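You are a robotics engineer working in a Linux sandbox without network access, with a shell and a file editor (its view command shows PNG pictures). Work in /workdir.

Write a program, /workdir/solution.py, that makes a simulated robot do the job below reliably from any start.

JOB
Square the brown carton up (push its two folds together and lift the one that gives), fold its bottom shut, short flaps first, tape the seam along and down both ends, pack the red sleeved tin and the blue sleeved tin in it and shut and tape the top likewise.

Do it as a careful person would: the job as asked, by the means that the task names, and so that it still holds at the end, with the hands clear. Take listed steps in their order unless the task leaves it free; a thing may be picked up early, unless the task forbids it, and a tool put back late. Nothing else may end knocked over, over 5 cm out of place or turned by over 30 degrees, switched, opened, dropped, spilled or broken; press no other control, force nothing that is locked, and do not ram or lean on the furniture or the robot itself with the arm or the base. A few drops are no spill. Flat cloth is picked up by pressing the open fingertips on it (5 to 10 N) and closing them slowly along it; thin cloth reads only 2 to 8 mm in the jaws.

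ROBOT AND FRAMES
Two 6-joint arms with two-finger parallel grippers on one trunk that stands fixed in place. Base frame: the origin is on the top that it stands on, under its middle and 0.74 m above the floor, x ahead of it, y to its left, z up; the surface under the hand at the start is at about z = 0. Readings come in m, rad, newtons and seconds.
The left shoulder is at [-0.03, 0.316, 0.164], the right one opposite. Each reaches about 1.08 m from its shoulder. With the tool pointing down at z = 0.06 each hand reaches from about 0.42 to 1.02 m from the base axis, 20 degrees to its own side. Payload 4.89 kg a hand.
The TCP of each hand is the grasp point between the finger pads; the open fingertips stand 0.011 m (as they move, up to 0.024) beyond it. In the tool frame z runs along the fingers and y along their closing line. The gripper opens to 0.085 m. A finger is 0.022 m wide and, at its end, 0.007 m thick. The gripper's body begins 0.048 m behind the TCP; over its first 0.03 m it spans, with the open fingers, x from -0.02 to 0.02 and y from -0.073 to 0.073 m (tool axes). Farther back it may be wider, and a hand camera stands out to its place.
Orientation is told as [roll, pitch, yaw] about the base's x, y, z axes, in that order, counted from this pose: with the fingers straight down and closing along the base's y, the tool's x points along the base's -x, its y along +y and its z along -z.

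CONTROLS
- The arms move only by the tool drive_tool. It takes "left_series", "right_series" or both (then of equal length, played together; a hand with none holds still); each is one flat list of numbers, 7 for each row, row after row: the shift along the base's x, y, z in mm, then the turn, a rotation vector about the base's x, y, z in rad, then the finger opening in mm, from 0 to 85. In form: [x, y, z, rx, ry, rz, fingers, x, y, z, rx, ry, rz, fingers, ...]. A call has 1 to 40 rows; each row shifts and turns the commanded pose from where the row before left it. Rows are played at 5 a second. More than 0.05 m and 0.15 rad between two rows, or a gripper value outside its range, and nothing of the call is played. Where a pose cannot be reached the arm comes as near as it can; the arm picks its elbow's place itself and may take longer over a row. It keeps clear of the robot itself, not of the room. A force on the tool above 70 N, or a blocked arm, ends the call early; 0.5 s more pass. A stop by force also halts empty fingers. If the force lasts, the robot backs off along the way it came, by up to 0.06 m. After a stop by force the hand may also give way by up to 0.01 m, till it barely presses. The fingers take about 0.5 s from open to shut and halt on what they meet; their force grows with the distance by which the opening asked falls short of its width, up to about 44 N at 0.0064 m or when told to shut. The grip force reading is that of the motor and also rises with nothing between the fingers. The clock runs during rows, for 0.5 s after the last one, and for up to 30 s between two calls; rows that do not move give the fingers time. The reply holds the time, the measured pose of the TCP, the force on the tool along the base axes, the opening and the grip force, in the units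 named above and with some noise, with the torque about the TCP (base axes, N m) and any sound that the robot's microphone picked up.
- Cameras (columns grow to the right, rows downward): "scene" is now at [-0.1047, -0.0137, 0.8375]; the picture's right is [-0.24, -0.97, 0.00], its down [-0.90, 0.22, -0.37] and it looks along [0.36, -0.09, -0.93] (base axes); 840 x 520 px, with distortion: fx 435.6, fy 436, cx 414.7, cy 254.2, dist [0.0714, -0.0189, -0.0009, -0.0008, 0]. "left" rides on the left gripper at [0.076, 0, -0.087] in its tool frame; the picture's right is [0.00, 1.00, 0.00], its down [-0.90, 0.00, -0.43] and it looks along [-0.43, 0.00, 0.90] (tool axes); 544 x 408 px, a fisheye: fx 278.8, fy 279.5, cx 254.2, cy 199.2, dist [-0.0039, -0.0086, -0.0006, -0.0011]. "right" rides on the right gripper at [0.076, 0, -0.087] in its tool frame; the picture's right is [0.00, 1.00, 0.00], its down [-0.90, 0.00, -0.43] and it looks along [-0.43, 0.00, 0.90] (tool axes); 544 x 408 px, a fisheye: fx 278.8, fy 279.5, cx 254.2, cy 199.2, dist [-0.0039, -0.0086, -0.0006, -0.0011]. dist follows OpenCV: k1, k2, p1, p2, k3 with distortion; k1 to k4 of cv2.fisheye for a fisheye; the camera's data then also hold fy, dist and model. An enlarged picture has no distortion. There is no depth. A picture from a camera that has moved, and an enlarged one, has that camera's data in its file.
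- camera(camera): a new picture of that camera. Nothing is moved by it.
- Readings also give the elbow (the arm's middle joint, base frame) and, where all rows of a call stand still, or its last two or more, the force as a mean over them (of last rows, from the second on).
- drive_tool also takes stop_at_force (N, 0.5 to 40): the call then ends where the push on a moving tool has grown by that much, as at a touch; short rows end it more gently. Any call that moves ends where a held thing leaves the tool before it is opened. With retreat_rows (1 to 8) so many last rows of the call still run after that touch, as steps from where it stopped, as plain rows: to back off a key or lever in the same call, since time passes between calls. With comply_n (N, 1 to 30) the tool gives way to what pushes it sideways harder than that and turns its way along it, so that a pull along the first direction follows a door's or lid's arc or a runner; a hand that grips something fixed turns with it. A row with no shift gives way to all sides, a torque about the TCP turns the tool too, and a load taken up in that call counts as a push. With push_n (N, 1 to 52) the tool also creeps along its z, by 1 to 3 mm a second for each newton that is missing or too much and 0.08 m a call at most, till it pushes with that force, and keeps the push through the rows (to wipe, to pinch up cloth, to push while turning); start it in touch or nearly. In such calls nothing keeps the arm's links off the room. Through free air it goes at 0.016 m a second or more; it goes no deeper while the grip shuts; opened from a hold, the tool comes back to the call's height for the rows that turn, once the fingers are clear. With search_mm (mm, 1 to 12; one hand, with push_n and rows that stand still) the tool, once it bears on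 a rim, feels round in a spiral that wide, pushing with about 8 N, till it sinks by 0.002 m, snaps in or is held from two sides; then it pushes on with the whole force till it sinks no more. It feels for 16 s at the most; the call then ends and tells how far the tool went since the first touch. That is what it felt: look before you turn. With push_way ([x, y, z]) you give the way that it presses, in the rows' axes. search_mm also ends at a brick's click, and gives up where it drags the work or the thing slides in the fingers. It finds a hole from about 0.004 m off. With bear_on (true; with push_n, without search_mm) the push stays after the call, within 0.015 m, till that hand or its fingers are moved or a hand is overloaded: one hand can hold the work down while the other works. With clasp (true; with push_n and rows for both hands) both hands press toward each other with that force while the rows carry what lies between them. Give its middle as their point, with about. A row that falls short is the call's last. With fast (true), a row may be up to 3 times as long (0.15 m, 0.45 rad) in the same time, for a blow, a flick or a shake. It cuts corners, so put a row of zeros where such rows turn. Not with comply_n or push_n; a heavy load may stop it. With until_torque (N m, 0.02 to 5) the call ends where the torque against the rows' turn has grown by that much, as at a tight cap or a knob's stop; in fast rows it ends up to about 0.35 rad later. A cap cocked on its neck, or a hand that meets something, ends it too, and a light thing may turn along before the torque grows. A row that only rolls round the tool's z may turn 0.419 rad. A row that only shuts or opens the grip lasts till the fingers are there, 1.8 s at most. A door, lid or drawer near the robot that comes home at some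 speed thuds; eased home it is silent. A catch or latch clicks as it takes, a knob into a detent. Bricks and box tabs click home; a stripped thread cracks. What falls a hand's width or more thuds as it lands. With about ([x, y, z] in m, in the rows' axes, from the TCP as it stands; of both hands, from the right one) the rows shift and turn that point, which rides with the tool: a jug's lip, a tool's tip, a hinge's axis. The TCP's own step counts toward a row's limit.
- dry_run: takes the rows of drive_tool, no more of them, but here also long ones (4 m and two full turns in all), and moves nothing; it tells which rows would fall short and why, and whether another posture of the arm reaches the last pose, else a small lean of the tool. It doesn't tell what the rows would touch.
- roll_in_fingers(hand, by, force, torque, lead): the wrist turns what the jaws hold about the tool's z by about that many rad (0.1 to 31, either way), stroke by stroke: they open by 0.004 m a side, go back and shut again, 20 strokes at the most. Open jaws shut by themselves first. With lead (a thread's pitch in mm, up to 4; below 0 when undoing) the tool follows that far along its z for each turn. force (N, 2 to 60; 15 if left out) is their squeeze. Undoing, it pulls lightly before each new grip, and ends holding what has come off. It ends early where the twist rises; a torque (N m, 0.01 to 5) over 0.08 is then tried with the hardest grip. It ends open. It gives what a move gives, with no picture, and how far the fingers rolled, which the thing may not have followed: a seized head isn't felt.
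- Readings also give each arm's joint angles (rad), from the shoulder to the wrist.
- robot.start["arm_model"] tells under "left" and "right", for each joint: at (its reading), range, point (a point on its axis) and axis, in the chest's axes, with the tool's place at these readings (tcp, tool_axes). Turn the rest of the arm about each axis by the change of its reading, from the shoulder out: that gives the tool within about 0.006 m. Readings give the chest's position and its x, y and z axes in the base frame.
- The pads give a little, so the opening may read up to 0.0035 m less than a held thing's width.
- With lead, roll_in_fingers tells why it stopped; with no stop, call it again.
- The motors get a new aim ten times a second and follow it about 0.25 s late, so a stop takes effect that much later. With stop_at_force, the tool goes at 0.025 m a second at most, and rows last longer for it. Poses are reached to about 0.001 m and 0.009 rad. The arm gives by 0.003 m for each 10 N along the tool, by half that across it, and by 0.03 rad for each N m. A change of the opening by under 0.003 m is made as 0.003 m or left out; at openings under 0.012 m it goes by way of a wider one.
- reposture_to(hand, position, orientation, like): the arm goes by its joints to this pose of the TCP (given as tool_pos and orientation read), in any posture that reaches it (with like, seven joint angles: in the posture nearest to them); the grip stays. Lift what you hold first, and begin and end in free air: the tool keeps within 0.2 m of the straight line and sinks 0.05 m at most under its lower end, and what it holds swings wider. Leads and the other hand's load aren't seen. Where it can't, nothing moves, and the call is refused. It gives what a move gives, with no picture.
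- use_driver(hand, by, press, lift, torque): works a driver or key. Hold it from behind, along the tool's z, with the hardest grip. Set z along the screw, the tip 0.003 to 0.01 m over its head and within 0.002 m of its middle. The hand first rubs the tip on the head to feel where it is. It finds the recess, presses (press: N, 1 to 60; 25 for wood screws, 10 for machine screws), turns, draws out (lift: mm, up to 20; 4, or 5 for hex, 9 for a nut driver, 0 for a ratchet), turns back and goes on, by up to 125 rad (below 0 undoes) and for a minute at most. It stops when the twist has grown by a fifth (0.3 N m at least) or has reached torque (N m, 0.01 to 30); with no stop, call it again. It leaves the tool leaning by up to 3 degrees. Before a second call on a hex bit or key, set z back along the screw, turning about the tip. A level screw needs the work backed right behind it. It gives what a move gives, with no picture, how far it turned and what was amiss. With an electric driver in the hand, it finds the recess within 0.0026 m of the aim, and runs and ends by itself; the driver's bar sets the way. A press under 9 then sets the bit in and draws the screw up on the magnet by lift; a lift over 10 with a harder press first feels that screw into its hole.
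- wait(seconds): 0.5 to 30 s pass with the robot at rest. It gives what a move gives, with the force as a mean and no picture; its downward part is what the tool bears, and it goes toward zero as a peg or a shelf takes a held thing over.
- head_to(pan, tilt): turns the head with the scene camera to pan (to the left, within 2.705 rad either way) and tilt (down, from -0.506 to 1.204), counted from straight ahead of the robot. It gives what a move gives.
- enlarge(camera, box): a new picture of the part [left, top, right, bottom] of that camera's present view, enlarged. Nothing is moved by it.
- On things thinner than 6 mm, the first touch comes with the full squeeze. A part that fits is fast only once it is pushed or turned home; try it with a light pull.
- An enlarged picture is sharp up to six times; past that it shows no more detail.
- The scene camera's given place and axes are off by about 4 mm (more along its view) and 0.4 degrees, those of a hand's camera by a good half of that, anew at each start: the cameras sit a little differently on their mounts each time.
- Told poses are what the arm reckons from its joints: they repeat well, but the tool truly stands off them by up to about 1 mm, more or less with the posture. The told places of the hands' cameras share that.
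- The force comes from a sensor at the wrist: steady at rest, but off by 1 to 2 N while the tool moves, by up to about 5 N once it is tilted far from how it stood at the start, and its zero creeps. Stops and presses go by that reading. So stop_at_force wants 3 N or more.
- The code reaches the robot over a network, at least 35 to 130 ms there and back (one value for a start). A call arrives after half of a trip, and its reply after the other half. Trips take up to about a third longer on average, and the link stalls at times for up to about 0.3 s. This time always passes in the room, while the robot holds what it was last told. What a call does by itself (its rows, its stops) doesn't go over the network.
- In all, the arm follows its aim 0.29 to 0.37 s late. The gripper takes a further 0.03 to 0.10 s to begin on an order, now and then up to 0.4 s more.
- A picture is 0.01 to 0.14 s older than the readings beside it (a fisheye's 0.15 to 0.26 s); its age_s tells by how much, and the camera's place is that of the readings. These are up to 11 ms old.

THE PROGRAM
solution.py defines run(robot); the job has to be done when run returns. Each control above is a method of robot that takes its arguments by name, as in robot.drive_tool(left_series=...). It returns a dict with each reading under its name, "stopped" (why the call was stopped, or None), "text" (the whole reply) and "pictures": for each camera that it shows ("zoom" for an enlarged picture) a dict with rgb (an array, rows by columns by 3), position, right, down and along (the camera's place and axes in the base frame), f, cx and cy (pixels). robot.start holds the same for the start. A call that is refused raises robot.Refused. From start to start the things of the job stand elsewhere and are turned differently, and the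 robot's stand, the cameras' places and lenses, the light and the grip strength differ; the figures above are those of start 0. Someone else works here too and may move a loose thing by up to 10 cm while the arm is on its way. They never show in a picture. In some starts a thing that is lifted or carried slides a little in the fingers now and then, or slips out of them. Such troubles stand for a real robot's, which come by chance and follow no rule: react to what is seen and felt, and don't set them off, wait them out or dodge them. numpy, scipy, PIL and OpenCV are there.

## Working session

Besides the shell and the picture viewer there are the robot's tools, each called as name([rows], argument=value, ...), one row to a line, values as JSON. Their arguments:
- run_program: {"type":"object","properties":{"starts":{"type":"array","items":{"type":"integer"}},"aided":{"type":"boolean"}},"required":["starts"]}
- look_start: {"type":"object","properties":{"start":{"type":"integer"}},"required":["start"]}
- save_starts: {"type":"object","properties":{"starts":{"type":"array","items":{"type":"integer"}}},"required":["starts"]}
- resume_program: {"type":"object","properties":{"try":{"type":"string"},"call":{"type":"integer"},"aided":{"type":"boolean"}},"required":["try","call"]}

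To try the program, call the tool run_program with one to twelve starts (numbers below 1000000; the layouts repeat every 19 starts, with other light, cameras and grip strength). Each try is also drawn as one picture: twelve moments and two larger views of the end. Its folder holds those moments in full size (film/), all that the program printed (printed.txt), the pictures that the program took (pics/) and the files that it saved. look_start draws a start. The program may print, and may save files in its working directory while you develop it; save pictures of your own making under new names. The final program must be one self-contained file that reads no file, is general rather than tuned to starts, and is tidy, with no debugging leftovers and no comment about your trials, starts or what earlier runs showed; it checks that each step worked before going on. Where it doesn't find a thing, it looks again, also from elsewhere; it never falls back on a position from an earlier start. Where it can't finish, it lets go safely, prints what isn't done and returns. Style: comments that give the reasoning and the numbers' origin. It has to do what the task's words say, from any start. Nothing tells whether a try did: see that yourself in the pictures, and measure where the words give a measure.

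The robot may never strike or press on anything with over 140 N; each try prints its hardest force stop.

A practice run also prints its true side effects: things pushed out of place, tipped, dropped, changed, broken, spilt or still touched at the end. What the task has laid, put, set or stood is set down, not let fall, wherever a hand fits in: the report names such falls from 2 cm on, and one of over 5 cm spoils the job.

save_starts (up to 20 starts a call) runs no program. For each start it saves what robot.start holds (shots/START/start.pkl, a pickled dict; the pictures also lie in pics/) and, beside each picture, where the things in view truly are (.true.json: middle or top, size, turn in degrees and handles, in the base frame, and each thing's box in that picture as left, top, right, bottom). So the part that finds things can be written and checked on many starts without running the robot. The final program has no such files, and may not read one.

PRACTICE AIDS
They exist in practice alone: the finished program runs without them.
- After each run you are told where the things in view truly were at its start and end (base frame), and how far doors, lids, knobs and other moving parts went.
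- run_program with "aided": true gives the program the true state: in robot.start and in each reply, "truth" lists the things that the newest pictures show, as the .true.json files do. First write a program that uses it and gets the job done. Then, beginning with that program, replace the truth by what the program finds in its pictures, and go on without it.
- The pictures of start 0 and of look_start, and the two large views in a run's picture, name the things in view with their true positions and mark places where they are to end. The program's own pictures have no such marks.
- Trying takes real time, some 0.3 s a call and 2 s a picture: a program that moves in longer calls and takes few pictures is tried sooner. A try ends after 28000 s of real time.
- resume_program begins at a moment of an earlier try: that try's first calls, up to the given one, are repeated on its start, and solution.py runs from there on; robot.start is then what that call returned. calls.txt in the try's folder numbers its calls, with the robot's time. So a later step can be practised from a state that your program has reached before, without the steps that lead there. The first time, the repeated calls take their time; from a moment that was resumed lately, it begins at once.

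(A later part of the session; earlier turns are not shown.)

```bash
cd /workdir; cat src/e_job.py | sed -n 800,1110p
```

```text
        self.cell.grip(move.arm, 0.012)
        self.cell.grip(move.arm, SHUT)
        if not 0.001 < move.arm.width < 0.007:
            raise Trouble("the fingers missed the flap")

    # ---- squaring and turning

    def square(self):
        """Push the folds together, lift the one that gives, and fold it past square so that it stays."""
        cell, left, right = self.cell, self.left, self.right
        flat, first = (self.box.frame @ inverse(lying_box(np.eye(4)).frame), self.box.angle) if self.box else (self.places["carton"], 2)
        slide = 0 if self.box else self.plan.squaring_site(flat, self.taping_site)[0][1]   # a carton that has stayed half open is finished where it is
        slid = flat @ pose(X * slide)

        def arc(frame, start, end, gap, lift):
            return [giving_fold_hand(frame, angle, gap, lift) for angle in sweep(start, end, 5)]

        fixed, giving = self.plan.together(*self.plan.squaring(flat, slide, first))
        cell.begin(fixed, giving)
        self.check_in_place()
        cell.drive({left: [fixed_fold_hand(flat, 0.012)], right: arc(flat, first, first, 0.012, -0.0007)}, 0.008, guard=15, settle=True)
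        unloaded, box = right.force, lying_box(slid)
        self.set_box(box, *[box.but(angle=angle) for angle in range(84, 10, -6)])
        cell.drive({left: [fixed_fold_hand(flat, -0.002)], right: arc(flat, first, first, -0.002, -0.0007)}, 0.002, settle=True)
        if first < 15:   # from about 12 N on, the fold rises with the fingertips
            cell.press(right, -flat[:3, 0], 16, 0.0004, unloaded)
            squeeze = (right.aim - giving_fold_hand(flat, first, 0, -0.0007))[:3, 3] @ flat[:3, 0]
            cell.drive({right: arc(flat, first, 15, squeeze, -0.0007)}, 0.003, settle=True)
            if (right.force - unloaded) @ flat[:3, 0] < 5:
                raise Trouble("the fingertips slipped off the fold")
        start = np.clip(first, 30, 75)
        cell.drive({right: arc(flat, start, max(start, 60), -0.002, 0.001)}, 0.008)
        cell.drive({left: [fixed_fold_hand(slid, -0.002)], right: [pose((slid - flat)[:3, 3]) @ right.aim]}, 0.008)
        # The left fingers lean out of the rising wall's way; then the right ones, which now sit in the
        # notch of their fold, hold the box down alone.
        cell.drive({left: [fixed_fold_hand(slid, 0.003, 0.0095, 25)], right: arc(slid, max(start, 65), 90, 0, -0.001)}, 0.012)
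        cell.drive({right: arc(slid, 90, 90, 0, -0.005)}, 0.002)
        cell.drive({left: [fixed_fold_hand(slid, 0.015, 0.012, 25), *fixed.poses[-2:]]}, 0.015)
        cell.fold_back(left)
        # The creases spring back by about 45 degrees, less the longer they are held.
        cell.drive({right: [giving_fold_hand(slid, angle, 0, -0.004 * (135 - angle) / 45) for angle in sweep(95, 135, 5)]}, 0.01)
        cell.wait(5)
        cell.drive({right: arc(slid, 130, 80, 0, 0.001) + arc(slid, 80, 80, 0.02, 0.04)}, 0.012)

    def roll(self, axis, sense, start, end):
        """Roll the box a quarter turn, on its way to `end`; if there is more room for that, shift it to `start` first."""
        is_away = (np.abs(shift_to(self.box, axis, start)) > [0.012, 0.012, 5]).any()
        ways = [(sense, end), (0, start)][:1 + is_away]
        self.clasp(self.plan.best(ways, lambda way: self.plan.rolling(self.box, axis, *way), "to clasp the box")[1])

    def clasp(self, pair):
        """Take the box between both hands and carry it through their moves."""
        cell, box = self.cell, self.box
        cell.begin(*pair)
        self.check_in_place()
        cell.play(pair, 1, 2, 0.02, settle=True)
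        turner = max(pair, key=lambda move: move.opening)
        arm, pivot = turner.arm, cell.other(turner.arm)
        outward = unit((turner.poses[1] - turner.poses[2])[:3, 3])
        unloaded, untwisted, apart_force = arm.force, arm.torque, arm.force - pivot.force
        cell.play(pair, 2, 3, 0.003, settle=True)
        if (arm.force - pivot.force - apart_force) @ outward / 2 < 1.5:
            raise Trouble("the hands missed the box")
        # On one fingertip alone the box would lag far behind the turn, so the hand tilts until both bear.
        tips, axis, tilts = fingertip(arm.aim[:3, :3], turner.opening, -outward), np.cross(arm.aim[:3, 1], outward), []
        while len(tilts) < 8 and len(set(tilts)) < 2:
            push = arm.force - unloaded
            tipping = (arm.torque - untwisted - np.cross(arm.aim[:3, :3] @ tips, push)) @ axis
            if abs(tipping) < 0.04 + 0.012 * abs(push @ outward):   # 0.04 N m is the sensor's noise
                break
            tilts.append(0.7 * np.sign(tipping))
            cell.drive({arm: [placed(tips, apply(arm.aim, tips), turn(axis, tilts[-1]) @ arm.aim[:3, :3])]}, settle=True)
        turner.poses = list(turner.poses @ inverse(turner.poses[2]) @ arm.aim)
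        self.set_box(box.but(frame=pair[0].way), box)
        for first, last, step in ((3, -3, 0.015), (-3, -1, 0.005), (-1, None, 0.02)):
            cell.play(pair, first, last, step)

    def stand_bottom_up(self):
        self.roll(X, -1, self.rolling_site.frame, half_way(self.rolling_site, self.taping_site))

    def lay_on_end(self):
        self.roll(Y, self.sense * np.sign(self.box.frame[:3, 0] @ self.turning_site[:3, 0]), self.turning_site, self.turning_site)

    def stand_upright(self):
        self.roll(Y, np.sign(self.box.frame[2, 0]), self.turning_site, self.turning_site)

    # ---- flaps

    def long_flaps_are_clear(self):
        """A long flap that leans in by over 2 degrees is in the way of the short ones' corners."""
        return self.flaps_clear.get(self.box.upper_end, max(self.box.folded[2:]) < 2)

    def spread_long_flaps(self):
        """Bend the long flaps out by 20 degrees; they spring back to about 6."""
        cell, box, pair = self.cell, self.box, self.plan.spreading(self.box)
        cell.begin(*pair)
        self.check_in_place()
        cell.play(pair, 1, 2, 0.008, guard=6)
        self.set_box(box.but(folded=box.folded[:2] + (-6, -6)))
        cell.play(pair, 2, None, 0.008, guard=15)
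        self.flaps_clear[box.upper_end] = True

    def fold_short_flaps(self):
        """Fold the short flaps well past flat; they spring back to about 65 degrees."""
        cell, box, pair = self.cell, self.box, self.plan.short_folding(self.box)
        cell.begin(*pair)
        self.check_in_place()
        cell.play(pair, 1, 2, 0.008, guard=6)
        self.set_box(box.but(folded=(65, 65) + box.folded[2:]), box)
        self.flaps_clear[box.upper_end] = False   # if another try is needed, they were not
        cell.play(pair, 2, 4, 0.005, guard=9)   # a crease takes 4 N; further on, a flap may also rub along the long ones
        cell.play(pair, 4, -3, 0.005, guard=20)
        cell.wait(2)
        cell.play(pair, -3, None, 0.015)

    def fold_long_flaps(self):
        """Fold the long flaps over the short ones; they spring back to about 52 degrees.

        A long flap would jam on the edge of a short one that stands up, so the right hand holds both
        short flaps down until a long one covers them. Its crease takes more force than the table's
        friction holds, so the left hand pinches that flap and turns it, which also keeps the box in place.
        """
        cell, box, left, right = self.cell, self.box, self.left, self.right
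        pinch, hold, first, second = self.plan.long_folding(box)
        cell.begin(pinch, hold)
        self.check_in_place()
        self.pinch(pinch)
        cell.drive({right: [raised(hold.poses[1], 0.045)]}, 0.02)
        cell.lower(right, hold.poses[1], 15)
        self.shapes = [box.but(folded=box.folded[:2] + (52, 52))]
        cell.play([pinch], 2, -3, 0.006, 0.07)
        cell.play([hold], 0, 1, 0.02)
        for move in first, second:
            cell.begin(move, staying=cell.other(move.arm))
            unloaded = move.arm.force
            cell.play([move], 1, 2, 0.02)
            cell.play([move], 2, -3, 0.005, guard=15)
            cell.press(move.arm, -Z, 10, 0.0003, unloaded)
            if move is first:
                cell.play([pinch], -3, -1, 0.006, 0.07)
                cell.grip(left, 0.02)
                cell.play([pinch], -1, None, 0.015)
        cell.play([first, second], -3, None, 0.015)

    # ---- tape

    def tape(self):
        """One strip up the near end wall, along the seam and down the far end wall, cut there."""
        cell, box, left, right = self.cell, self.box, self.left, self.right
        ground, top, spot = box.ground(), box.top(), self.places["gun"]
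        wall, over = OUTER[0] + ROLLER_RADIUS, top + ROLLER_RADIUS
        grip = self.pick(left, "gun", [TAPING_GRIP])
        self.lift(left, "gun", grip)

        def tool(along, height, tilt, push=0 * Z):
            """The tool pose for the roller there, advanced by as much as arm and grip give under `push`."""
            gun = ground @ gun_pose(along, height, tilt)
            lever, push = apply(gun, ROLLER) - apply(gun, grip[:3, 3]), ground[:3, :3] @ push
            return pose(0.0003 * push + 0.04 * np.cross(np.cross(lever, push), lever)) @ gun @ grip

        def roller():
            return apply(inverse(ground) @ left.tool @ inverse(grip), ROLLER)

        def stroke(way, *stations):
            """Roll through stations (along, height, tilt, force), pressing that way; return the aim's last offset."""
            offset, direction = np.eye(4), ground[:3, :3] @ way
            for *where, force in stations:
                goal = tool(*where, force * way)
                cell.drive({left: [offset @ goal]}, 0.005, settle=True)
                cell.press(left, direction, force, (goal - tool(*where))[:3, 3] @ direction / force, unloaded)
                offset = pose((left.aim - goal)[:3, 3])
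            return offset

        def hold_down(move):
            free = right.force
            cell.drive({right: [raised(move.poses[1], -0.004)]}, 0.008, settle=True)
            cell.press(right, -Z, 16, 0.0003, free)

        # The gun goes to the box by the shortest way. That arm then hides the box from the head, so the
        # presses that follow have to tell whether it is still there.
        cell.travel(left, tool(-wall - 0.04, top - LEG, START_TILT))
        grip = self.eyes.grip_on_gun(left, grip)
        if not is_near(grip, TAPING_GRIP, 0.012, 10):   # farther, and the pads are no longer full on the handle
            raise Trouble("the gun has slid in the fingers")
        _, ahead, behind = self.plan.taping(box, grip)
        cell.begin(ahead, staying=left)
        hold_down(ahead)
        cell.drive({left: [tool(-wall - 0.015, top - LEG - 0.002, START_TILT)]}, 0.008, settle=True)
        self.shapes = [box.but(folded=box.folded[:2] + (angle, angle)) for angle in (90, 52)]
        unloaded, cell.heard = left.force, ""
        # The tape takes from 4 N on. The grip bears 0.9 N m, which sets the forces that go with each tilt.
        stroke(X, *[(-wall, top - depth, START_TILT, 5.7) for depth in (LEG + 0.002, 0.03, 0.006)])
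        ground = ground @ pose(X * (roller()[0] + wall - 0.002))   # where the wall was felt; the pads gave 2 mm
        cell.drive({left: [tool(-wall + 0.009, over + 0.004, START_TILT), tool(-0.095, over + 0.004, START_TILT)]}, 0.003)
        offset = stroke(-Z, (-0.095, over, START_TILT, 11), (-0.07, over, START_TILT + 5, 11))
        if "rip" not in cell.heard:
            raise Trouble("no tape is coming off the roll")
        grip = pose(-X * offset[2, 3]) @ grip   # the hand sits that much nearer the nose than it seemed
        cell.play([ahead], 0, 1, 0.02)
        cell.fold_back(right)
        offset = stroke(-Z, (-0.05, over, 16, 11), (-0.02, over, 24, 10), (0.02, over, 32, 9), (0.06, over, 40, 8))
        cell.blocks["box"] = box.body()
        cell.begin(behind, staying=left)
        hold_down(behind)
        # Pushed down on the edge, the roller would wedge there and shove the box, so it goes round it free.
        cell.drive({left: [offset @ tool(0.098, over, END_TILT, -7 * Z), tool(wall - 0.007, over - 0.003, END_TILT),
                           tool(wall + 0.002, over - 0.009, END_TILT), tool(wall + 0.007, top - 0.012, END_TILT)]}, 0.004, settle=True)
        unloaded = left.force   # the sensor's zero has shifted with the tilt
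        offset = stroke(-X, (wall, top - 0.012, END_TILT, 3), *[(wall, top - depth, END_TILT, 5.7) for depth in (0.012, 0.03, LEG)])
        for tilt in sweep(46, CUT_TILT, 2):   # standing the gun up brings its blade to the tape
            cell.drive({left: [offset @ tool(wall, top - LEG, tilt, -4.7 * X)]}, 0.005, 0.03)
            if "snap" in cell.heard:
                break
        cell.drive({left: [tool(wall + 0.03, top - LEG, tilt)]}, 0.008)
        cell.play([behind], 0, 1, 0.02)
        cell.blocks["box"] = box.blocks()
        self.put(left, spot)

    # ---- packing

    def pack(self, name, corner):
        """Lay a tin lengthwise in one half of the box."""
        cell, left = self.cell, self.left
        above, inside, aside, down = self.plan.packing(self.box, corner).poses[:4]
        self.lift(left, name, self.pick(left, name, PACKING_GRIPS))
        cell.travel(left, above)
        self.check_in_place()
        self.shoved = False   # if this tin finds no room, the other one is pushed once more
        cell.drive({left: [inside, aside]}, 0.008, 0.05, guard=8)
        cell.lower(left, down, 12)
        self.open(left, left.width + 0.008)
        cell.drive({left: [aside, inside, above]}, 0.015, 0.08)

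    def shove(self):
        """Push the first tin to its wall with shut fingers, which makes room for the other one."""
        above, inside, _, _, *push = self.plan.packing(self.box, 1).poses
        self.cell.travel(self.left, above, SHUT)
        self.check_in_place()
        self.cell.drive({self.left: [inside, *push]}, 0.008, 0.04, guard=10)
        self.cell.drive({self.left: [inside, above]}, 0.015, 0.08)
        self.shoved = True

    # ---- the whole

    def steps(self):
        """Each step's name and stages. A stage is a test and the action that makes it hold; the last one is the step itself."""
        tins = (lambda: all(map(self.is_parked, TINS))), self.park_tins
        gun_aside = self.gun_is_aside, self.return_gun

        def placed_for(moves_of):
            return partial(self.box_is_placed, moves_of), self.steer

        def closing(name, end):
            return [(f"fold the {name}'s short flaps", tins, gun_aside, placed_for(self.plan.closing),
                     (self.long_flaps_are_clear, self.spread_long_flaps), (lambda: min(self.box.folded[:2]) > 45, self.fold_short_flaps)),
                    (f"fold the {name}'s long flaps", tins, gun_aside, placed_for(self.plan.long_folding),
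                     (lambda: min(self.box.folded[2:]) > 40, self.fold_long_flaps)),
                    (f"tape the {name}", tins, placed_for(self.plan.taping), (self.gun_is_at_hand, self.fetch_gun),
                     (lambda: end in self.box.shut, self.tape))]

        def packing(name, corner, *stages):
            return (f"pack the {name}", tins, gun_aside, placed_for(lambda box: [self.plan.packing(box, corner)]), *stages,
                    (lambda: name in self.packed, partial(self.pack, name, corner)))

        return [("square the carton", tins, (self.carton_is_placed, self.drag_carton), (lambda: self.box and self.box.angle > 80, self.square)),
                ("stand it bottom up", tins, (lambda: self.box.upper_end == -1, self.stand_bottom_up)),
                *closing("bottom", -1),
                ("turn the box over", tins, gun_aside, (lambda: self.box.upper_end > -1, self.lay_on_end), (lambda: self.box.upper_end == 1, self.stand_upright)),
                packing("red tin", 1), packing("blue tin", -1, (lambda: self.shoved, self.shove)),
                *closing("top", 1),
                ("put the tape gun back", (self.gun_is_home, self.return_gun))]

    def accomplish(self, stages):
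        """Act on the first stage that does not hold and look at the outcome, until the last one holds.

        A preparation that will not come right is left at that: the step may have room all the same.
        """
        tries = Counter()
        while not stages[-1][0]():
            action = next((action for holds, action in stages if tries[action] < TRIES and not holds()), None)
            if action is None:
                raise Trouble(f"it did not work in {TRIES} tries")
            tries[action] += 1
            self.attempt(action)

    def attempt(self, action):
        """Act and look at the outcome. After a mishap in either, let go and look again."""
        for _ in range(TRIES):
            try:
                action()
                return self.look_around()
            except (Trouble, self.cell.robot.Refused) as trouble:
                print(f"Letting go and looking again: {trouble}.")
                action = self.let_go
        raise Trouble("the mishaps do not end")


def run(robot):
    job = Job(robot)
    steps = job.steps()
    try:
        job.survey()
        job.choose_sites()
        while steps:
            job.accomplish(steps[0][1:])
            print(f"Done: {steps.pop(0)[0]}.")
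    except (Trouble, robot.Refused) as trouble:
        print(f"Giving up: {trouble}. Not done: {', '.join(step[0] for step in steps)}.")
        with suppress(Trouble, robot.Refused):
            job.let_go()
            job.cell.fold_back(*job.cell.arms)
```

```bash
cd /workdir; ls -R runs/077_start2 | head -20; cat src/b_arm.py
```

```text
runs/077_start2:
pics

runs/077_start2/pics:
000_left.json
000_left.png
000_right.json
000_right.png
000_scene.json
000_scene.png
# ------------------------------------------------------------------------------------------- arms

SHUT, OPEN = 0.0, 0.085
NO_LOAD = np.zeros((0, 4))
TOOL_DOWN = np.diag([-1.0, 1.0, -1.0])   # the tool's axes where roll, pitch and yaw read zero

# The right arm's lengths and ranges, as in the robot's arm_model; the left one is its mirror image.
SHOULDER = np.array([0.06, -0.42, 0.164])
UPPER_ARM, FOREARM, SIDE_STEP, WRIST, HAND = 0.425, 0.392, 0.134, 0.1, 0.242
JOINT_LOW = np.array([-2.967, -1.658, 0.035, -1.152, 0.25, -3.054])   # 5th: off the wrist's singularity
JOINT_HIGH = np.array([2.967, 1.955, 2.862, 4.765, 2.89, 3.054])
FOLDED_BACK = np.array([0.1, -0.8, 1.9, 1.6, 2.1, 0.0])   # out of the scene camera's view of the table

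# An arm as capsules: base, shoulder, upper arm, elbow, forearm, three wrist parts, the gripper's
# links, its fingertips, the camera and the block opposite it. Against the room each is a row of balls.
RADII = np.array([0.06, 0.06, 0.05, 0.055, 0.038, 0.04, 0.04, 0.04, 0.024, 0.012, 0.02, 0.026])
LINKS, FINGERS = 8, 9
BALL_COUNTS = [2, 2, 8, 3, 9, 4, 4, 4, 5, 4, 2, 1]
BALL_PART = np.repeat(np.arange(len(RADII)), BALL_COUNTS)
BALL_SHARE = np.concatenate([np.linspace(0, 1, count) for count in BALL_COUNTS])[:, None]
# Parts that can meet, with the gap at which the controller starts to hold them apart.
PAIR_A, PAIR_B, PAIR_GAP = map(np.array, zip(
    *[(a, b, 0.038 if a < LINKS else 0.032 if a == LINKS else 0.022) for a in range(5, 12) for b in range(3)],
    *[(a, b, {7: 0.046, LINKS: 0.056}.get(a, 0.03)) for a in range(7, 12) for b in (3, 4)], (4, 0, 0.03), (4, 1, 0.03)))
PADDING = np.where(BALL_PART < LINKS, 0.018, 0.0025)   # against the other arm; the grippers may come nearer
# The head's post, its foot and its bracket, as capsules.
POST_FROM = np.array([[0, 0, 0.1], [0, 0, 0], [0.05, 0, 0.09]])
POST_TO = np.array([[-0.12, 0, 0.8], [0, 0, 0.05], [-0.06, 0, 0.09]])
POST_RADII = np.array([0.03, 0.055, 0.03])
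MOUNTS = [(pose(foot * (X + Y)), np.array([half, half, height]))   # where the post and the arms stand on the table
          for foot, half, height in ((0 * Z, 0.05, 0.02), (SHOULDER, 0.085, 0.06), (SHOULDER * [1, -1, 1], 0.085, 0.06))]


def fingertip(rotation, opening, towards):
    """In the tool frame, the point of the fingertips that lies farthest in a direction."""
    reach = np.interp(opening, [0, 0.03, 0.05, 0.07, 0.085], [0.024, 0.0236, 0.0215, 0.017, 0.011])
    corners = np.array([[x, side * (opening / 2 + y), reach]
                        for x in (-0.011, 0.011) for y in (0, 0.007) for side in (1, -1)])
    along = corners @ rotation.T @ towards
    return corners[along > along.max() - 1e-4].mean(0)


def touching(point, rotation, opening, towards):
    """The tool pose whose fingertips, pushing in a direction, just touch a point."""
    return placed(fingertip(rotation, opening, towards), point, rotation)


def leaning(away, lean, camera):
    """A hand that comes from above, its wrist leant in the direction `away`, its camera on one side."""
    return axes(-Z * cos(lean) - away * sin(lean), camera)


class Arm:
    """One arm: its geometry, its last readings and what it was last told."""

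    def __init__(self, side):
        self.side = side
        self.mirror = np.diag([1, -1 if side == "left" else 1, 1, 1.0])
        self.aim = None             # the commanded pose; rows are steps from it
        self.opening = OPEN
        self.load = NO_LOAD         # what the hand holds, as balls in the tool frame

    def read(self, reply):
        def reading(name):
            return np.array(reply[f"{self.side}_{name}"])

        self.tool = pose(reading("tool_pos"), Rotation.from_euler("xyz", reading("orientation")).as_matrix() @ TOOL_DOWN)
        self.joints = np.delete(reading("joint angles"), 2)   # the third of the seven is a dummy
        self.force, self.torque, self.width = reading("wrist_force"), reading("wrist_torque"), reading("grip_width")

    def solve(self, tools):
        """Joint angles for tool poses (elbow up, wrist unflipped), and which of the poses are in reach."""
        tools = self.mirror @ tools @ self.mirror
        x, z = tools[..., :3, 0], tools[..., :3, 2]
        wrist = tools[..., :3, 3] - HAND * z - SHOULDER
        radius = norm(wrist[..., :2])
        pan = wrapped(np.arctan2(wrist[..., 1], wrist[..., 0]) - np.arcsin(np.minimum(SIDE_STEP / radius, 1)), 2 * np.pi)
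        ahead = np.stack([np.cos(pan), np.sin(pan), 0 * pan], -1)
        bend = np.arccos(np.clip(dot(z, np.cross(Z, ahead)), -1, 1))
        pitch = np.arctan2(-dot(z, ahead), -z[..., 2])
        link = ahead * np.cos(pitch)[..., None] - Z * np.sin(pitch)[..., None]
        out, up = dot(wrist - WRIST * link, ahead), (wrist - WRIST * link)[..., 2]
        cosine = (out ** 2 + up ** 2 - UPPER_ARM ** 2 - FOREARM ** 2) / (2 * UPPER_ARM * FOREARM)
        elbow = np.arccos(np.clip(cosine, -1, 1))
        lift = np.arctan2(out, up) - np.arctan2(FOREARM * np.sin(elbow), UPPER_ARM + FOREARM * np.cos(elbow))
        middle = (JOINT_LOW[3] + JOINT_HIGH[3]) / 2
        nod = middle + wrapped(lift + elbow - pitch - middle, 2 * np.pi)
        roll = np.arctan2(dot(np.cross(x, link), z), -dot(link, x))
        return np.stack([pan, lift, elbow, nod, bend, roll], -1), (radius > SIDE_STEP) & (np.abs(cosine) < 1)

    def shape(self, joints, opening=OPEN):
        """The tool poses at these joint angles, and both ends of each capsule."""
        pan, lift, elbow, nod, bend, roll = (joints[..., k, None] for k in range(6))
        ahead = X * np.cos(pan) + Y * np.sin(pan)
        aside = np.cross(Z, ahead)
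        upper = Z * np.cos(lift) + ahead * np.sin(lift)
        fore = Z * np.cos(lift + elbow) + ahead * np.sin(lift + elbow)
        pitch = lift + elbow - nod
        link = ahead * np.cos(pitch) - Z * np.sin(pitch)
        z = aside * np.cos(bend) - (Z * np.cos(pitch) + ahead * np.sin(pitch)) * np.sin(bend)
        x = -link * np.cos(roll) - np.cross(z, link) * np.sin(roll)
        base = SHOULDER + 0 * ahead
        knee = base + 0.007 * aside + UPPER_ARM * upper
        first = knee + FOREARM * fore
        second = first + (SIDE_STEP - 0.007) * aside
        third = second + WRIST * link
        tools = np.zeros(joints.shape[:-1] + (4, 4))
        tools[..., :3, :], tools[..., 3, 3] = np.stack([x, np.cross(z, x), z, third + HAND * z], -1), 1
        tip = opening / 2 + 0.003
        capsules = [(base - 0.1 * Z, base + 0.02 * Z), (base + 0.038 * aside, base + 0.158 * aside),
                    (base + 0.138 * aside, base + 0.138 * aside + 0.4 * upper),
                    (knee + 0.02 * aside, knee + 0.14 * aside), (knee + 0.01 * fore, knee + 0.39 * fore),
                    (first - 0.02 * aside, first + 0.12 * aside), (second - 0.01 * link, second + 0.11 * link),
                    (third - 0.02 * z, third + 0.11 * z)]
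        capsules += [(apply(tools, a), apply(tools, b)) for a, b in (
            ([0, -0.05, -0.05], [0, 0.05, -0.05]), ([0, -tip, 0.002], [0, tip, 0.002]),
            ([0.05, 0, -0.112], [0.083, 0, -0.1]), ([-0.04, 0, -0.103], [-0.04, 0, -0.103]))]
        starts, ends = (np.stack(points, -2) @ self.mirror[:3, :3] for points in zip(*capsules))
        return self.mirror @ tools @ self.mirror, starts, ends

    def body(self, joints, opening, load):
        """The arm with its load as balls, and its room from its own parts, the post and its joints' ends."""
        tools, a, b = self.shape(joints, opening)
        own = segment_distance(a[..., PAIR_A, :], b[..., PAIR_A, :], a[..., PAIR_B, :], b[..., PAIR_B, :])
        own = (own - RADII[PAIR_A] - RADII[PAIR_B] - PAIR_GAP).min(-1)
        centres = np.concatenate([a[..., BALL_PART, :] * (1 - BALL_SHARE) + b[..., BALL_PART, :] * BALL_SHARE,
                                  apply(tools, load[:, :3])], -2)
        radii = np.concatenate([RADII[BALL_PART], load[:, 3]]) + 0 * centres[..., 0]
        post = segment_distance(centres[..., None, :], centres[..., None, :], POST_FROM, POST_TO) - POST_RADII
        held = centres[..., len(BALL_PART):, None, :]   # the controller does not keep this off the arm's first links
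        links = segment_distance(held, held, a[..., None, :3, :], b[..., None, :3, :]) - RADII[:3] - load[:, 3:] - 0.01
        limits = np.minimum(joints - JOINT_LOW, JOINT_HIGH - joints).min(-1) * 0.2   # 0.05 rad counts as 1 cm
        stretch = (1 - np.cos(joints[..., 2])) * UPPER_ARM * FOREARM / (UPPER_ARM + FOREARM)   # the reach that is left
        # The arm's own shape is known better than the room's, so a third of the room will do there.
        room = np.min([3 * own, limits, stretch, (post.min(-1) - radii).min(-1), links.min((-1, -2), initial=1)], 0)
        return np.concatenate([centres, radii[..., None]], -1), room

    def balls(self):
        return self.body(self.joints, self.width, self.load)[0]


def room_between(balls, others):
    """For each set of one arm's balls, its room from the other arm's. Balls beyond the arm's own are its load."""
    return ball_distance(*(part + np.pad(PADDING, (0, part.shape[-2] - len(PADDING)), "edge")[:, None] * [0, 0, 0, 1] for part in (balls, others)))


class Move:
    """One way to do something with one hand: the tool's poses, and whatever names that way."""

    def __init__(self, poses, way=None):
        self.poses, self.way = list(poses), way
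        self.arm = self.opening = self.balls = self.room = None   # known once it has been rated
        self.moved = NO_LOAD   # the balls of a thing that it moves along


MAP_LOW, MAP_STEP, MAP_SHAPE = np.array([-0.2, -1.2]), 0.005, (190, 380)   # the table map's corner, cell, x by y
CLUTTER_HEIGHT = 0.035   # of trays and the like on the bench; moves keep more room over them where they can
LOOSE_HEIGHT = 0.06      # the tins and the gun are no taller
ENOUGH, PLENTY = 0.012, 0.02   # room with which to stop searching, and beyond which a move gets no better


def map_value(table_map, points):
    cell = np.clip(np.rint((points[..., :2] - MAP_LOW) / MAP_STEP).astype(int), 0, np.array(MAP_SHAPE) - 1)
    return table_map[cell[..., 0], cell[..., 1]]


def map_of(balls):
    """Each map cell's distance from where these balls come low enough to meet a thing on the table; below 0 there."""
    taken = np.zeros(MAP_SHAPE, np.uint8)
    for x, y, z, radius in balls[balls[:, 2] - balls[:, 3] < LOOSE_HEIGHT]:
        across = max(0.012, np.sqrt(radius ** 2 - max(z - LOOSE_HEIGHT, 0) ** 2))
        cv2.circle(taken, np.rint(([x, y] - MAP_LOW) / MAP_STEP).astype(int)[::-1].tolist(), round(across / MAP_STEP), 1, -1)
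    taken = cv2.morphologyEx(taken, cv2.MORPH_CLOSE, np.ones((7, 7)))   # the balls sample the moves with gaps
    return (distance_transform_edt(taken == 0) - distance_transform_edt(taken)) * MAP_STEP


class Cell:
    """Both arms in their room: chooses among moves, finds ways and drives."""

    def __init__(self, robot):
        self.robot = robot
        self.left, self.right = self.arms = Arm("left"), Arm("right")
        self.blocks = {"mounts": MOUNTS}      # by name, lists of (pose, half sizes) to keep clear of
        self.clutter = np.zeros(MAP_SHAPE)    # each map cell's distance from anything but bare table
        self.heard = ""
        self.note(robot.start)
        for arm in self.arms:
            arm.aim = arm.tool

    def note(self, reply):
        for arm in self.arms:
            arm.read(reply)
        self.heard += str(reply.get("heard") or "")

    def other(self, arm):
        return self.right if arm is self.left else self.left

    def room_at(self, balls, skip=()):
        """Each ball's room from the clutter and from all blocks but those named."""
        centres = balls[..., :3]
        room = np.hypot(map_value(self.clutter, centres), np.maximum(centres[..., 2] - CLUTTER_HEIGHT, 0))
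        for name, blocks in self.blocks.items():
            for block in () if name in skip else blocks:
                room = np.minimum(room, block_distance(centres, *block))
        return room - balls[..., 3]

    def arm_room(self, arm, joints, opening, load, work=None):
        """An arm's balls and least room at these joint angles; its gripper and load may touch `work`."""
        balls, own = arm.body(joints, opening, load)
        part = np.concatenate([BALL_PART, np.full(len(load), FINGERS)])
        room = self.room_at(balls, [work])
        room = np.where(part == FINGERS, room + 0.01, np.minimum(room, balls[..., 2] - balls[..., 3] + 0.01))
        for block in self.blocks.get(work, ()):   # the work's place is known well, so less room will do
            near = block_distance(balls[..., :3], *block) - balls[..., 3] + 0.01
            room = np.where((part == LINKS) | (part == FINGERS), room, np.minimum(room, near))
        return balls, np.minimum(own, room[..., part > 0].min(-1))   # the base cannot give way

    def rate(self, arm, moves, opening, load=NO_LOAD, work=None, beside=None):
        """Note each move's least room and the arm's balls along it, and return the rooms.

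        `beside` are the other arm's balls meanwhile; without them it counts as folded back.
        """
        if not moves:
            return np.zeros(0)
        joints, reached = arm.solve(np.array([move.poses for move in moves]))
        balls, room = self.arm_room(arm, joints, opening, load, work)
        smooth = np.abs(np.diff(joints, axis=1)).max((1, 2), initial=0) < 2.5   # no joint has to go round
        room = np.where(reached.all(1) & smooth, room.min(1), -1)
        beside = self.other(arm).body(FOLDED_BACK, OPEN, NO_LOAD)[0] if beside is None else beside
        if len(beside) and (room > 0).any():
            room[room > 0] = np.minimum(room[room > 0], room_between(balls[room > 0], beside))
        for move, move.balls, move.room in zip(moves, balls, room):
            move.arm, move.opening = arm, opening
        return room

    @staticmethod
    def merit(room):
        """Room counts up to PLENTY; earlier moves in a list are liked a little better."""
        return np.where(room > 0, np.minimum(room, PLENTY) - np.linspace(0, 0.006, len(room)), -np.inf)

    def choose(self, arm, moves, opening, load=NO_LOAD, work=None, beside=None):
        """The roomiest of the moves."""
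        room = self.rate(arm, moves, opening, load, work, beside)
        if not (room > 0).any():
            raise Trouble(f"the {arm.side} arm has no room to work on the {work}")
        return moves[self.merit(room).argmax()]

    def choose_arm(self, arms, moves, opening, work):
        """The roomiest of the moves, made by whichever of these arms has more room for it."""
        arm = max(arms, key=lambda arm: self.merit(self.rate(arm, moves, opening, work=work)).max(initial=-1))
        return self.choose(arm, moves, opening, work=work)

    def choose_pair(self, left_moves, left_opening, right_moves, right_opening, work):
        """The roomiest pair of moves for both hands at once."""
        left_merit = self.merit(self.rate(self.left, left_moves, left_opening, work=work, beside=NO_LOAD))
        right_room = self.rate(self.right, right_moves, right_opening, work=work, beside=NO_LOAD)
        rights = [move for move in right_moves if move.room > 0]
        best, pair = -np.inf, None
        for k in np.argsort(-left_merit)[:12] if rights else ():
            room = np.minimum(right_room[right_room > 0], left_moves[k].room)
            room = np.minimum(room, room_between(np.array([move.balls for move in rights]), left_moves[k].balls))
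            merit = self.merit(room) - 0.006 * k / len(left_moves)
            if merit.max() > best:
                best, pair, least = merit.max(), (left_moves[k], rights[merit.argmax()]), room[merit.argmax()]
        if pair is None:
            raise Trouble(f"the arms have no room to work on the {work} together")
        pair[0].room = pair[1].room = least
        return pair

    def drive(self, paths, step=0.045, swing=0.14, guard=None, settle=False):
        """Take hands through lists of poses in step, at most `step` m and `swing` rad a row.

        With `guard` (N) an unexpected touch ends the move. `settle` ends it with still rows, so
        that the force is read as a mean.
        """
        rows = {arm: [arm.aim] for arm in paths}
        for k in range(max(map(len, paths.values()))):
            goals = {arm: path[min(k, len(path) - 1)] for arm, path in paths.items()}
            count = int(max((apart(rows[arm][-1], goal) / np.array([step, swing])).max()
                            for arm, goal in goals.items()) - 1e-6) + 1
            for arm, goal in goals.items():
                rows[arm] += [blend(rows[arm][-1], goal, (n + 1) / count) for n in range(count)]
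        series = {}
        for arm, poses in rows.items():
            poses += poses[-1:] * 3 * settle
            series[arm] = np.array([[*(b[:3, 3] - a[:3, 3]) * 1000, *twist(a, b), arm.opening * 1000]
                                    for a, b in zip(poses, poses[1:])])
        for first in range(0, max(map(len, series.values())), 40):
            call = {f"{arm.side}_series": part[first:first + 40].ravel().tolist() for arm, part in series.items()}
            reply = self.robot.drive_tool(**call, **({"stop_at_force": guard} if guard else {}))
            self.note(reply)
            for arm, poses in rows.items():
                arm.aim = poses[min(first + 40, len(poses) - 1)]
                short, cut_off = apart(arm.aim, arm.tool)[0], f"{arm.side} hand out of reach" in reply["text"]
                if reply["stopped"] or cut_off:
                    arm.aim = arm.tool   # after either, the controller goes on from where the tool is
                if short > (0.004 if cut_off else 0.02) and not reply["stopped"]:
                    raise Trouble(f"the {arm.side} arm fell short")
            if any(f"{arm.side} hand): the held thing left" in str(reply["stopped"]) and not len(arm.load) for arm in paths):
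                # Card that both fingers only pushed on can count as held; that is no reason to stop.
                row = first + int(re.search(r"row (\d+)", reply["stopped"])[1])
                return self.drive({arm: poses[row:] for arm, poses in rows.items()}, step, swing, guard, settle)
            if reply["stopped"]:
                raise Trouble(f"a move was stopped ({reply['stopped']})")

    def grip(self, arm, opening):
        arm.opening = opening
        self.drive({arm: [arm.aim]}, settle=True)

    def wait(self, seconds):
        self.note(self.robot.wait(seconds=seconds))

    def press(self, arm, direction, force, give, unloaded):
        """Creep until the tool pushes with `force` N; it yields by `give` m per N; `unloaded` reads as none."""
        for _ in range(8):
            missing = force - (unloaded - arm.force) @ direction
            if abs(missing) < 0.3 + 0.11 * force:
                return
            self.drive({arm: [pose(direction * np.clip(missing * give, -0.006, 0.006)) @ arm.aim]}, 0.003, settle=True)
        raise Trouble(f"the {arm.side} hand found nothing to press on")

    def lower(self, arm, goal, guard, early=0.015):
        """Go down to a pose, or to a touch up to `early` short of it: what a hand holds may have slid."""
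        try:
            self.drive({arm: [goal]}, 0.005, guard=guard)
        except Trouble:
            if apart(arm.tool, goal)[0] > early:
                raise

    def withdraw(self):
        """Take the hands off whatever they are at: steep or loaded ones straight up, others back along themselves."""
        paths = {}
        for arm in self.arms:
            way = Z if len(arm.load) or arm.tool[2, 2] < -cos(20) else -arm.tool[:3, 2]
            moves = [Move([pose(way * distance) @ arm.aim]) for distance in (0, 0.04, 0.08, 0.14, 0.2)]
            paths[arm] = moves[np.minimum(self.rate(arm, moves, arm.width, arm.load, beside=NO_LOAD), PLENTY).argmax()].poses
        with suppress(Trouble):   # what counts is that the way on is found from wherever they get to
            self.drive(paths, 0.015)

    def way_to(self, arm, goal, opening):
        """Tool poses that take an arm through free air to the joint angles `goal`."""
        other = self.other(arm).balls()

        def clearance(joints):
            balls, own = arm.body(joints, max(opening, arm.width), arm.load)
            room = np.minimum(self.room_at(balls), balls[..., 2] - balls[..., 3])
            room[:, np.argmax(BALL_PART == FINGERS):] -= 0.008   # the fingertips outreach their balls, and a load may droop
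            # A wrist over its own base would leave the first joint's angle open for the controller.
            reach = (UPPER_ARM * np.sin(joints[:, 1]) + FOREARM * np.sin(joints[:, 1] + joints[:, 2])
                     + WRIST * np.cos(joints[:, 1] + joints[:, 2] - joints[:, 3]))
            return np.column_stack([room[:, BALL_COUNTS[0]:], own, room_between(balls, other), reach - 0.05])

        if clearance(goal[None]).min() < -0.025:
            raise Trouble(f"the {arm.side} arm's goal is not free")
        corners = find_path(clearance, arm.joints, goal, np.full(6, 0.7), 0.018)
        poses = [arm.tool]
        for a, b in zip(corners, corners[1:]):
            joints = np.linspace(a, b, int(np.abs(b - a).max() / 0.01) + 2)
            fine, paces = arm.shape(joints)[0], np.clip(clearance(joints).min(1) / 0.025, 0.4, 1)   # slower where it is tight
            for this, following, pace in zip(fine, fine[1:], paces):
                if (apart(poses[-1], following) > pace * np.array([0.044, 0.135])).any():
                    poses.append(this)
            poses += [fine[-1]] * 2   # a still row keeps the arm from cutting the corner
        return poses[1:]

    def travel(self, arm, goal, opening=None, staying=None):
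        """Go through free air to a tool pose. The other arm makes way first, unless it is staying."""
        if staying is None:
            self.fold_back(self.other(arm))
        arm.opening = arm.opening if opening is None else opening
        poses = self.way_to(arm, arm.solve(goal)[0], arm.opening)
        # Counting the rows from where the tool is, rather than from its aim, cancels the arm's sag.
        arm.aim = arm.tool
        self.drive({arm: poses[:-1] + [goal]})
        arm.aim = arm.tool

    def begin(self, *moves, staying=None):
        """Bring the hands to the first poses of their moves."""
        for move in moves:
            self.travel(move.arm, move.poses[0], move.opening, staying)
            staying = move.arm

    def play(self, moves, first, last, *pace, **options):
        """Drive the poses from `first` up to `last` of one move, or of two together."""
        self.drive({move.arm: move.poses[first:last] for move in moves}, *pace, **options)

    def fold_back(self, *arms):
        """Take arms out of the way and out of the scene camera's view."""
        for arm in sorted(arms, key=lambda arm: -arm.tool[2, 3]):
            if np.abs(arm.joints - FOLDED_BACK)[:5].max() > 0.1:
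                poses = self.way_to(arm, FOLDED_BACK, arm.opening)
                arm.aim = arm.tool
                self.drive({arm: poses})
```

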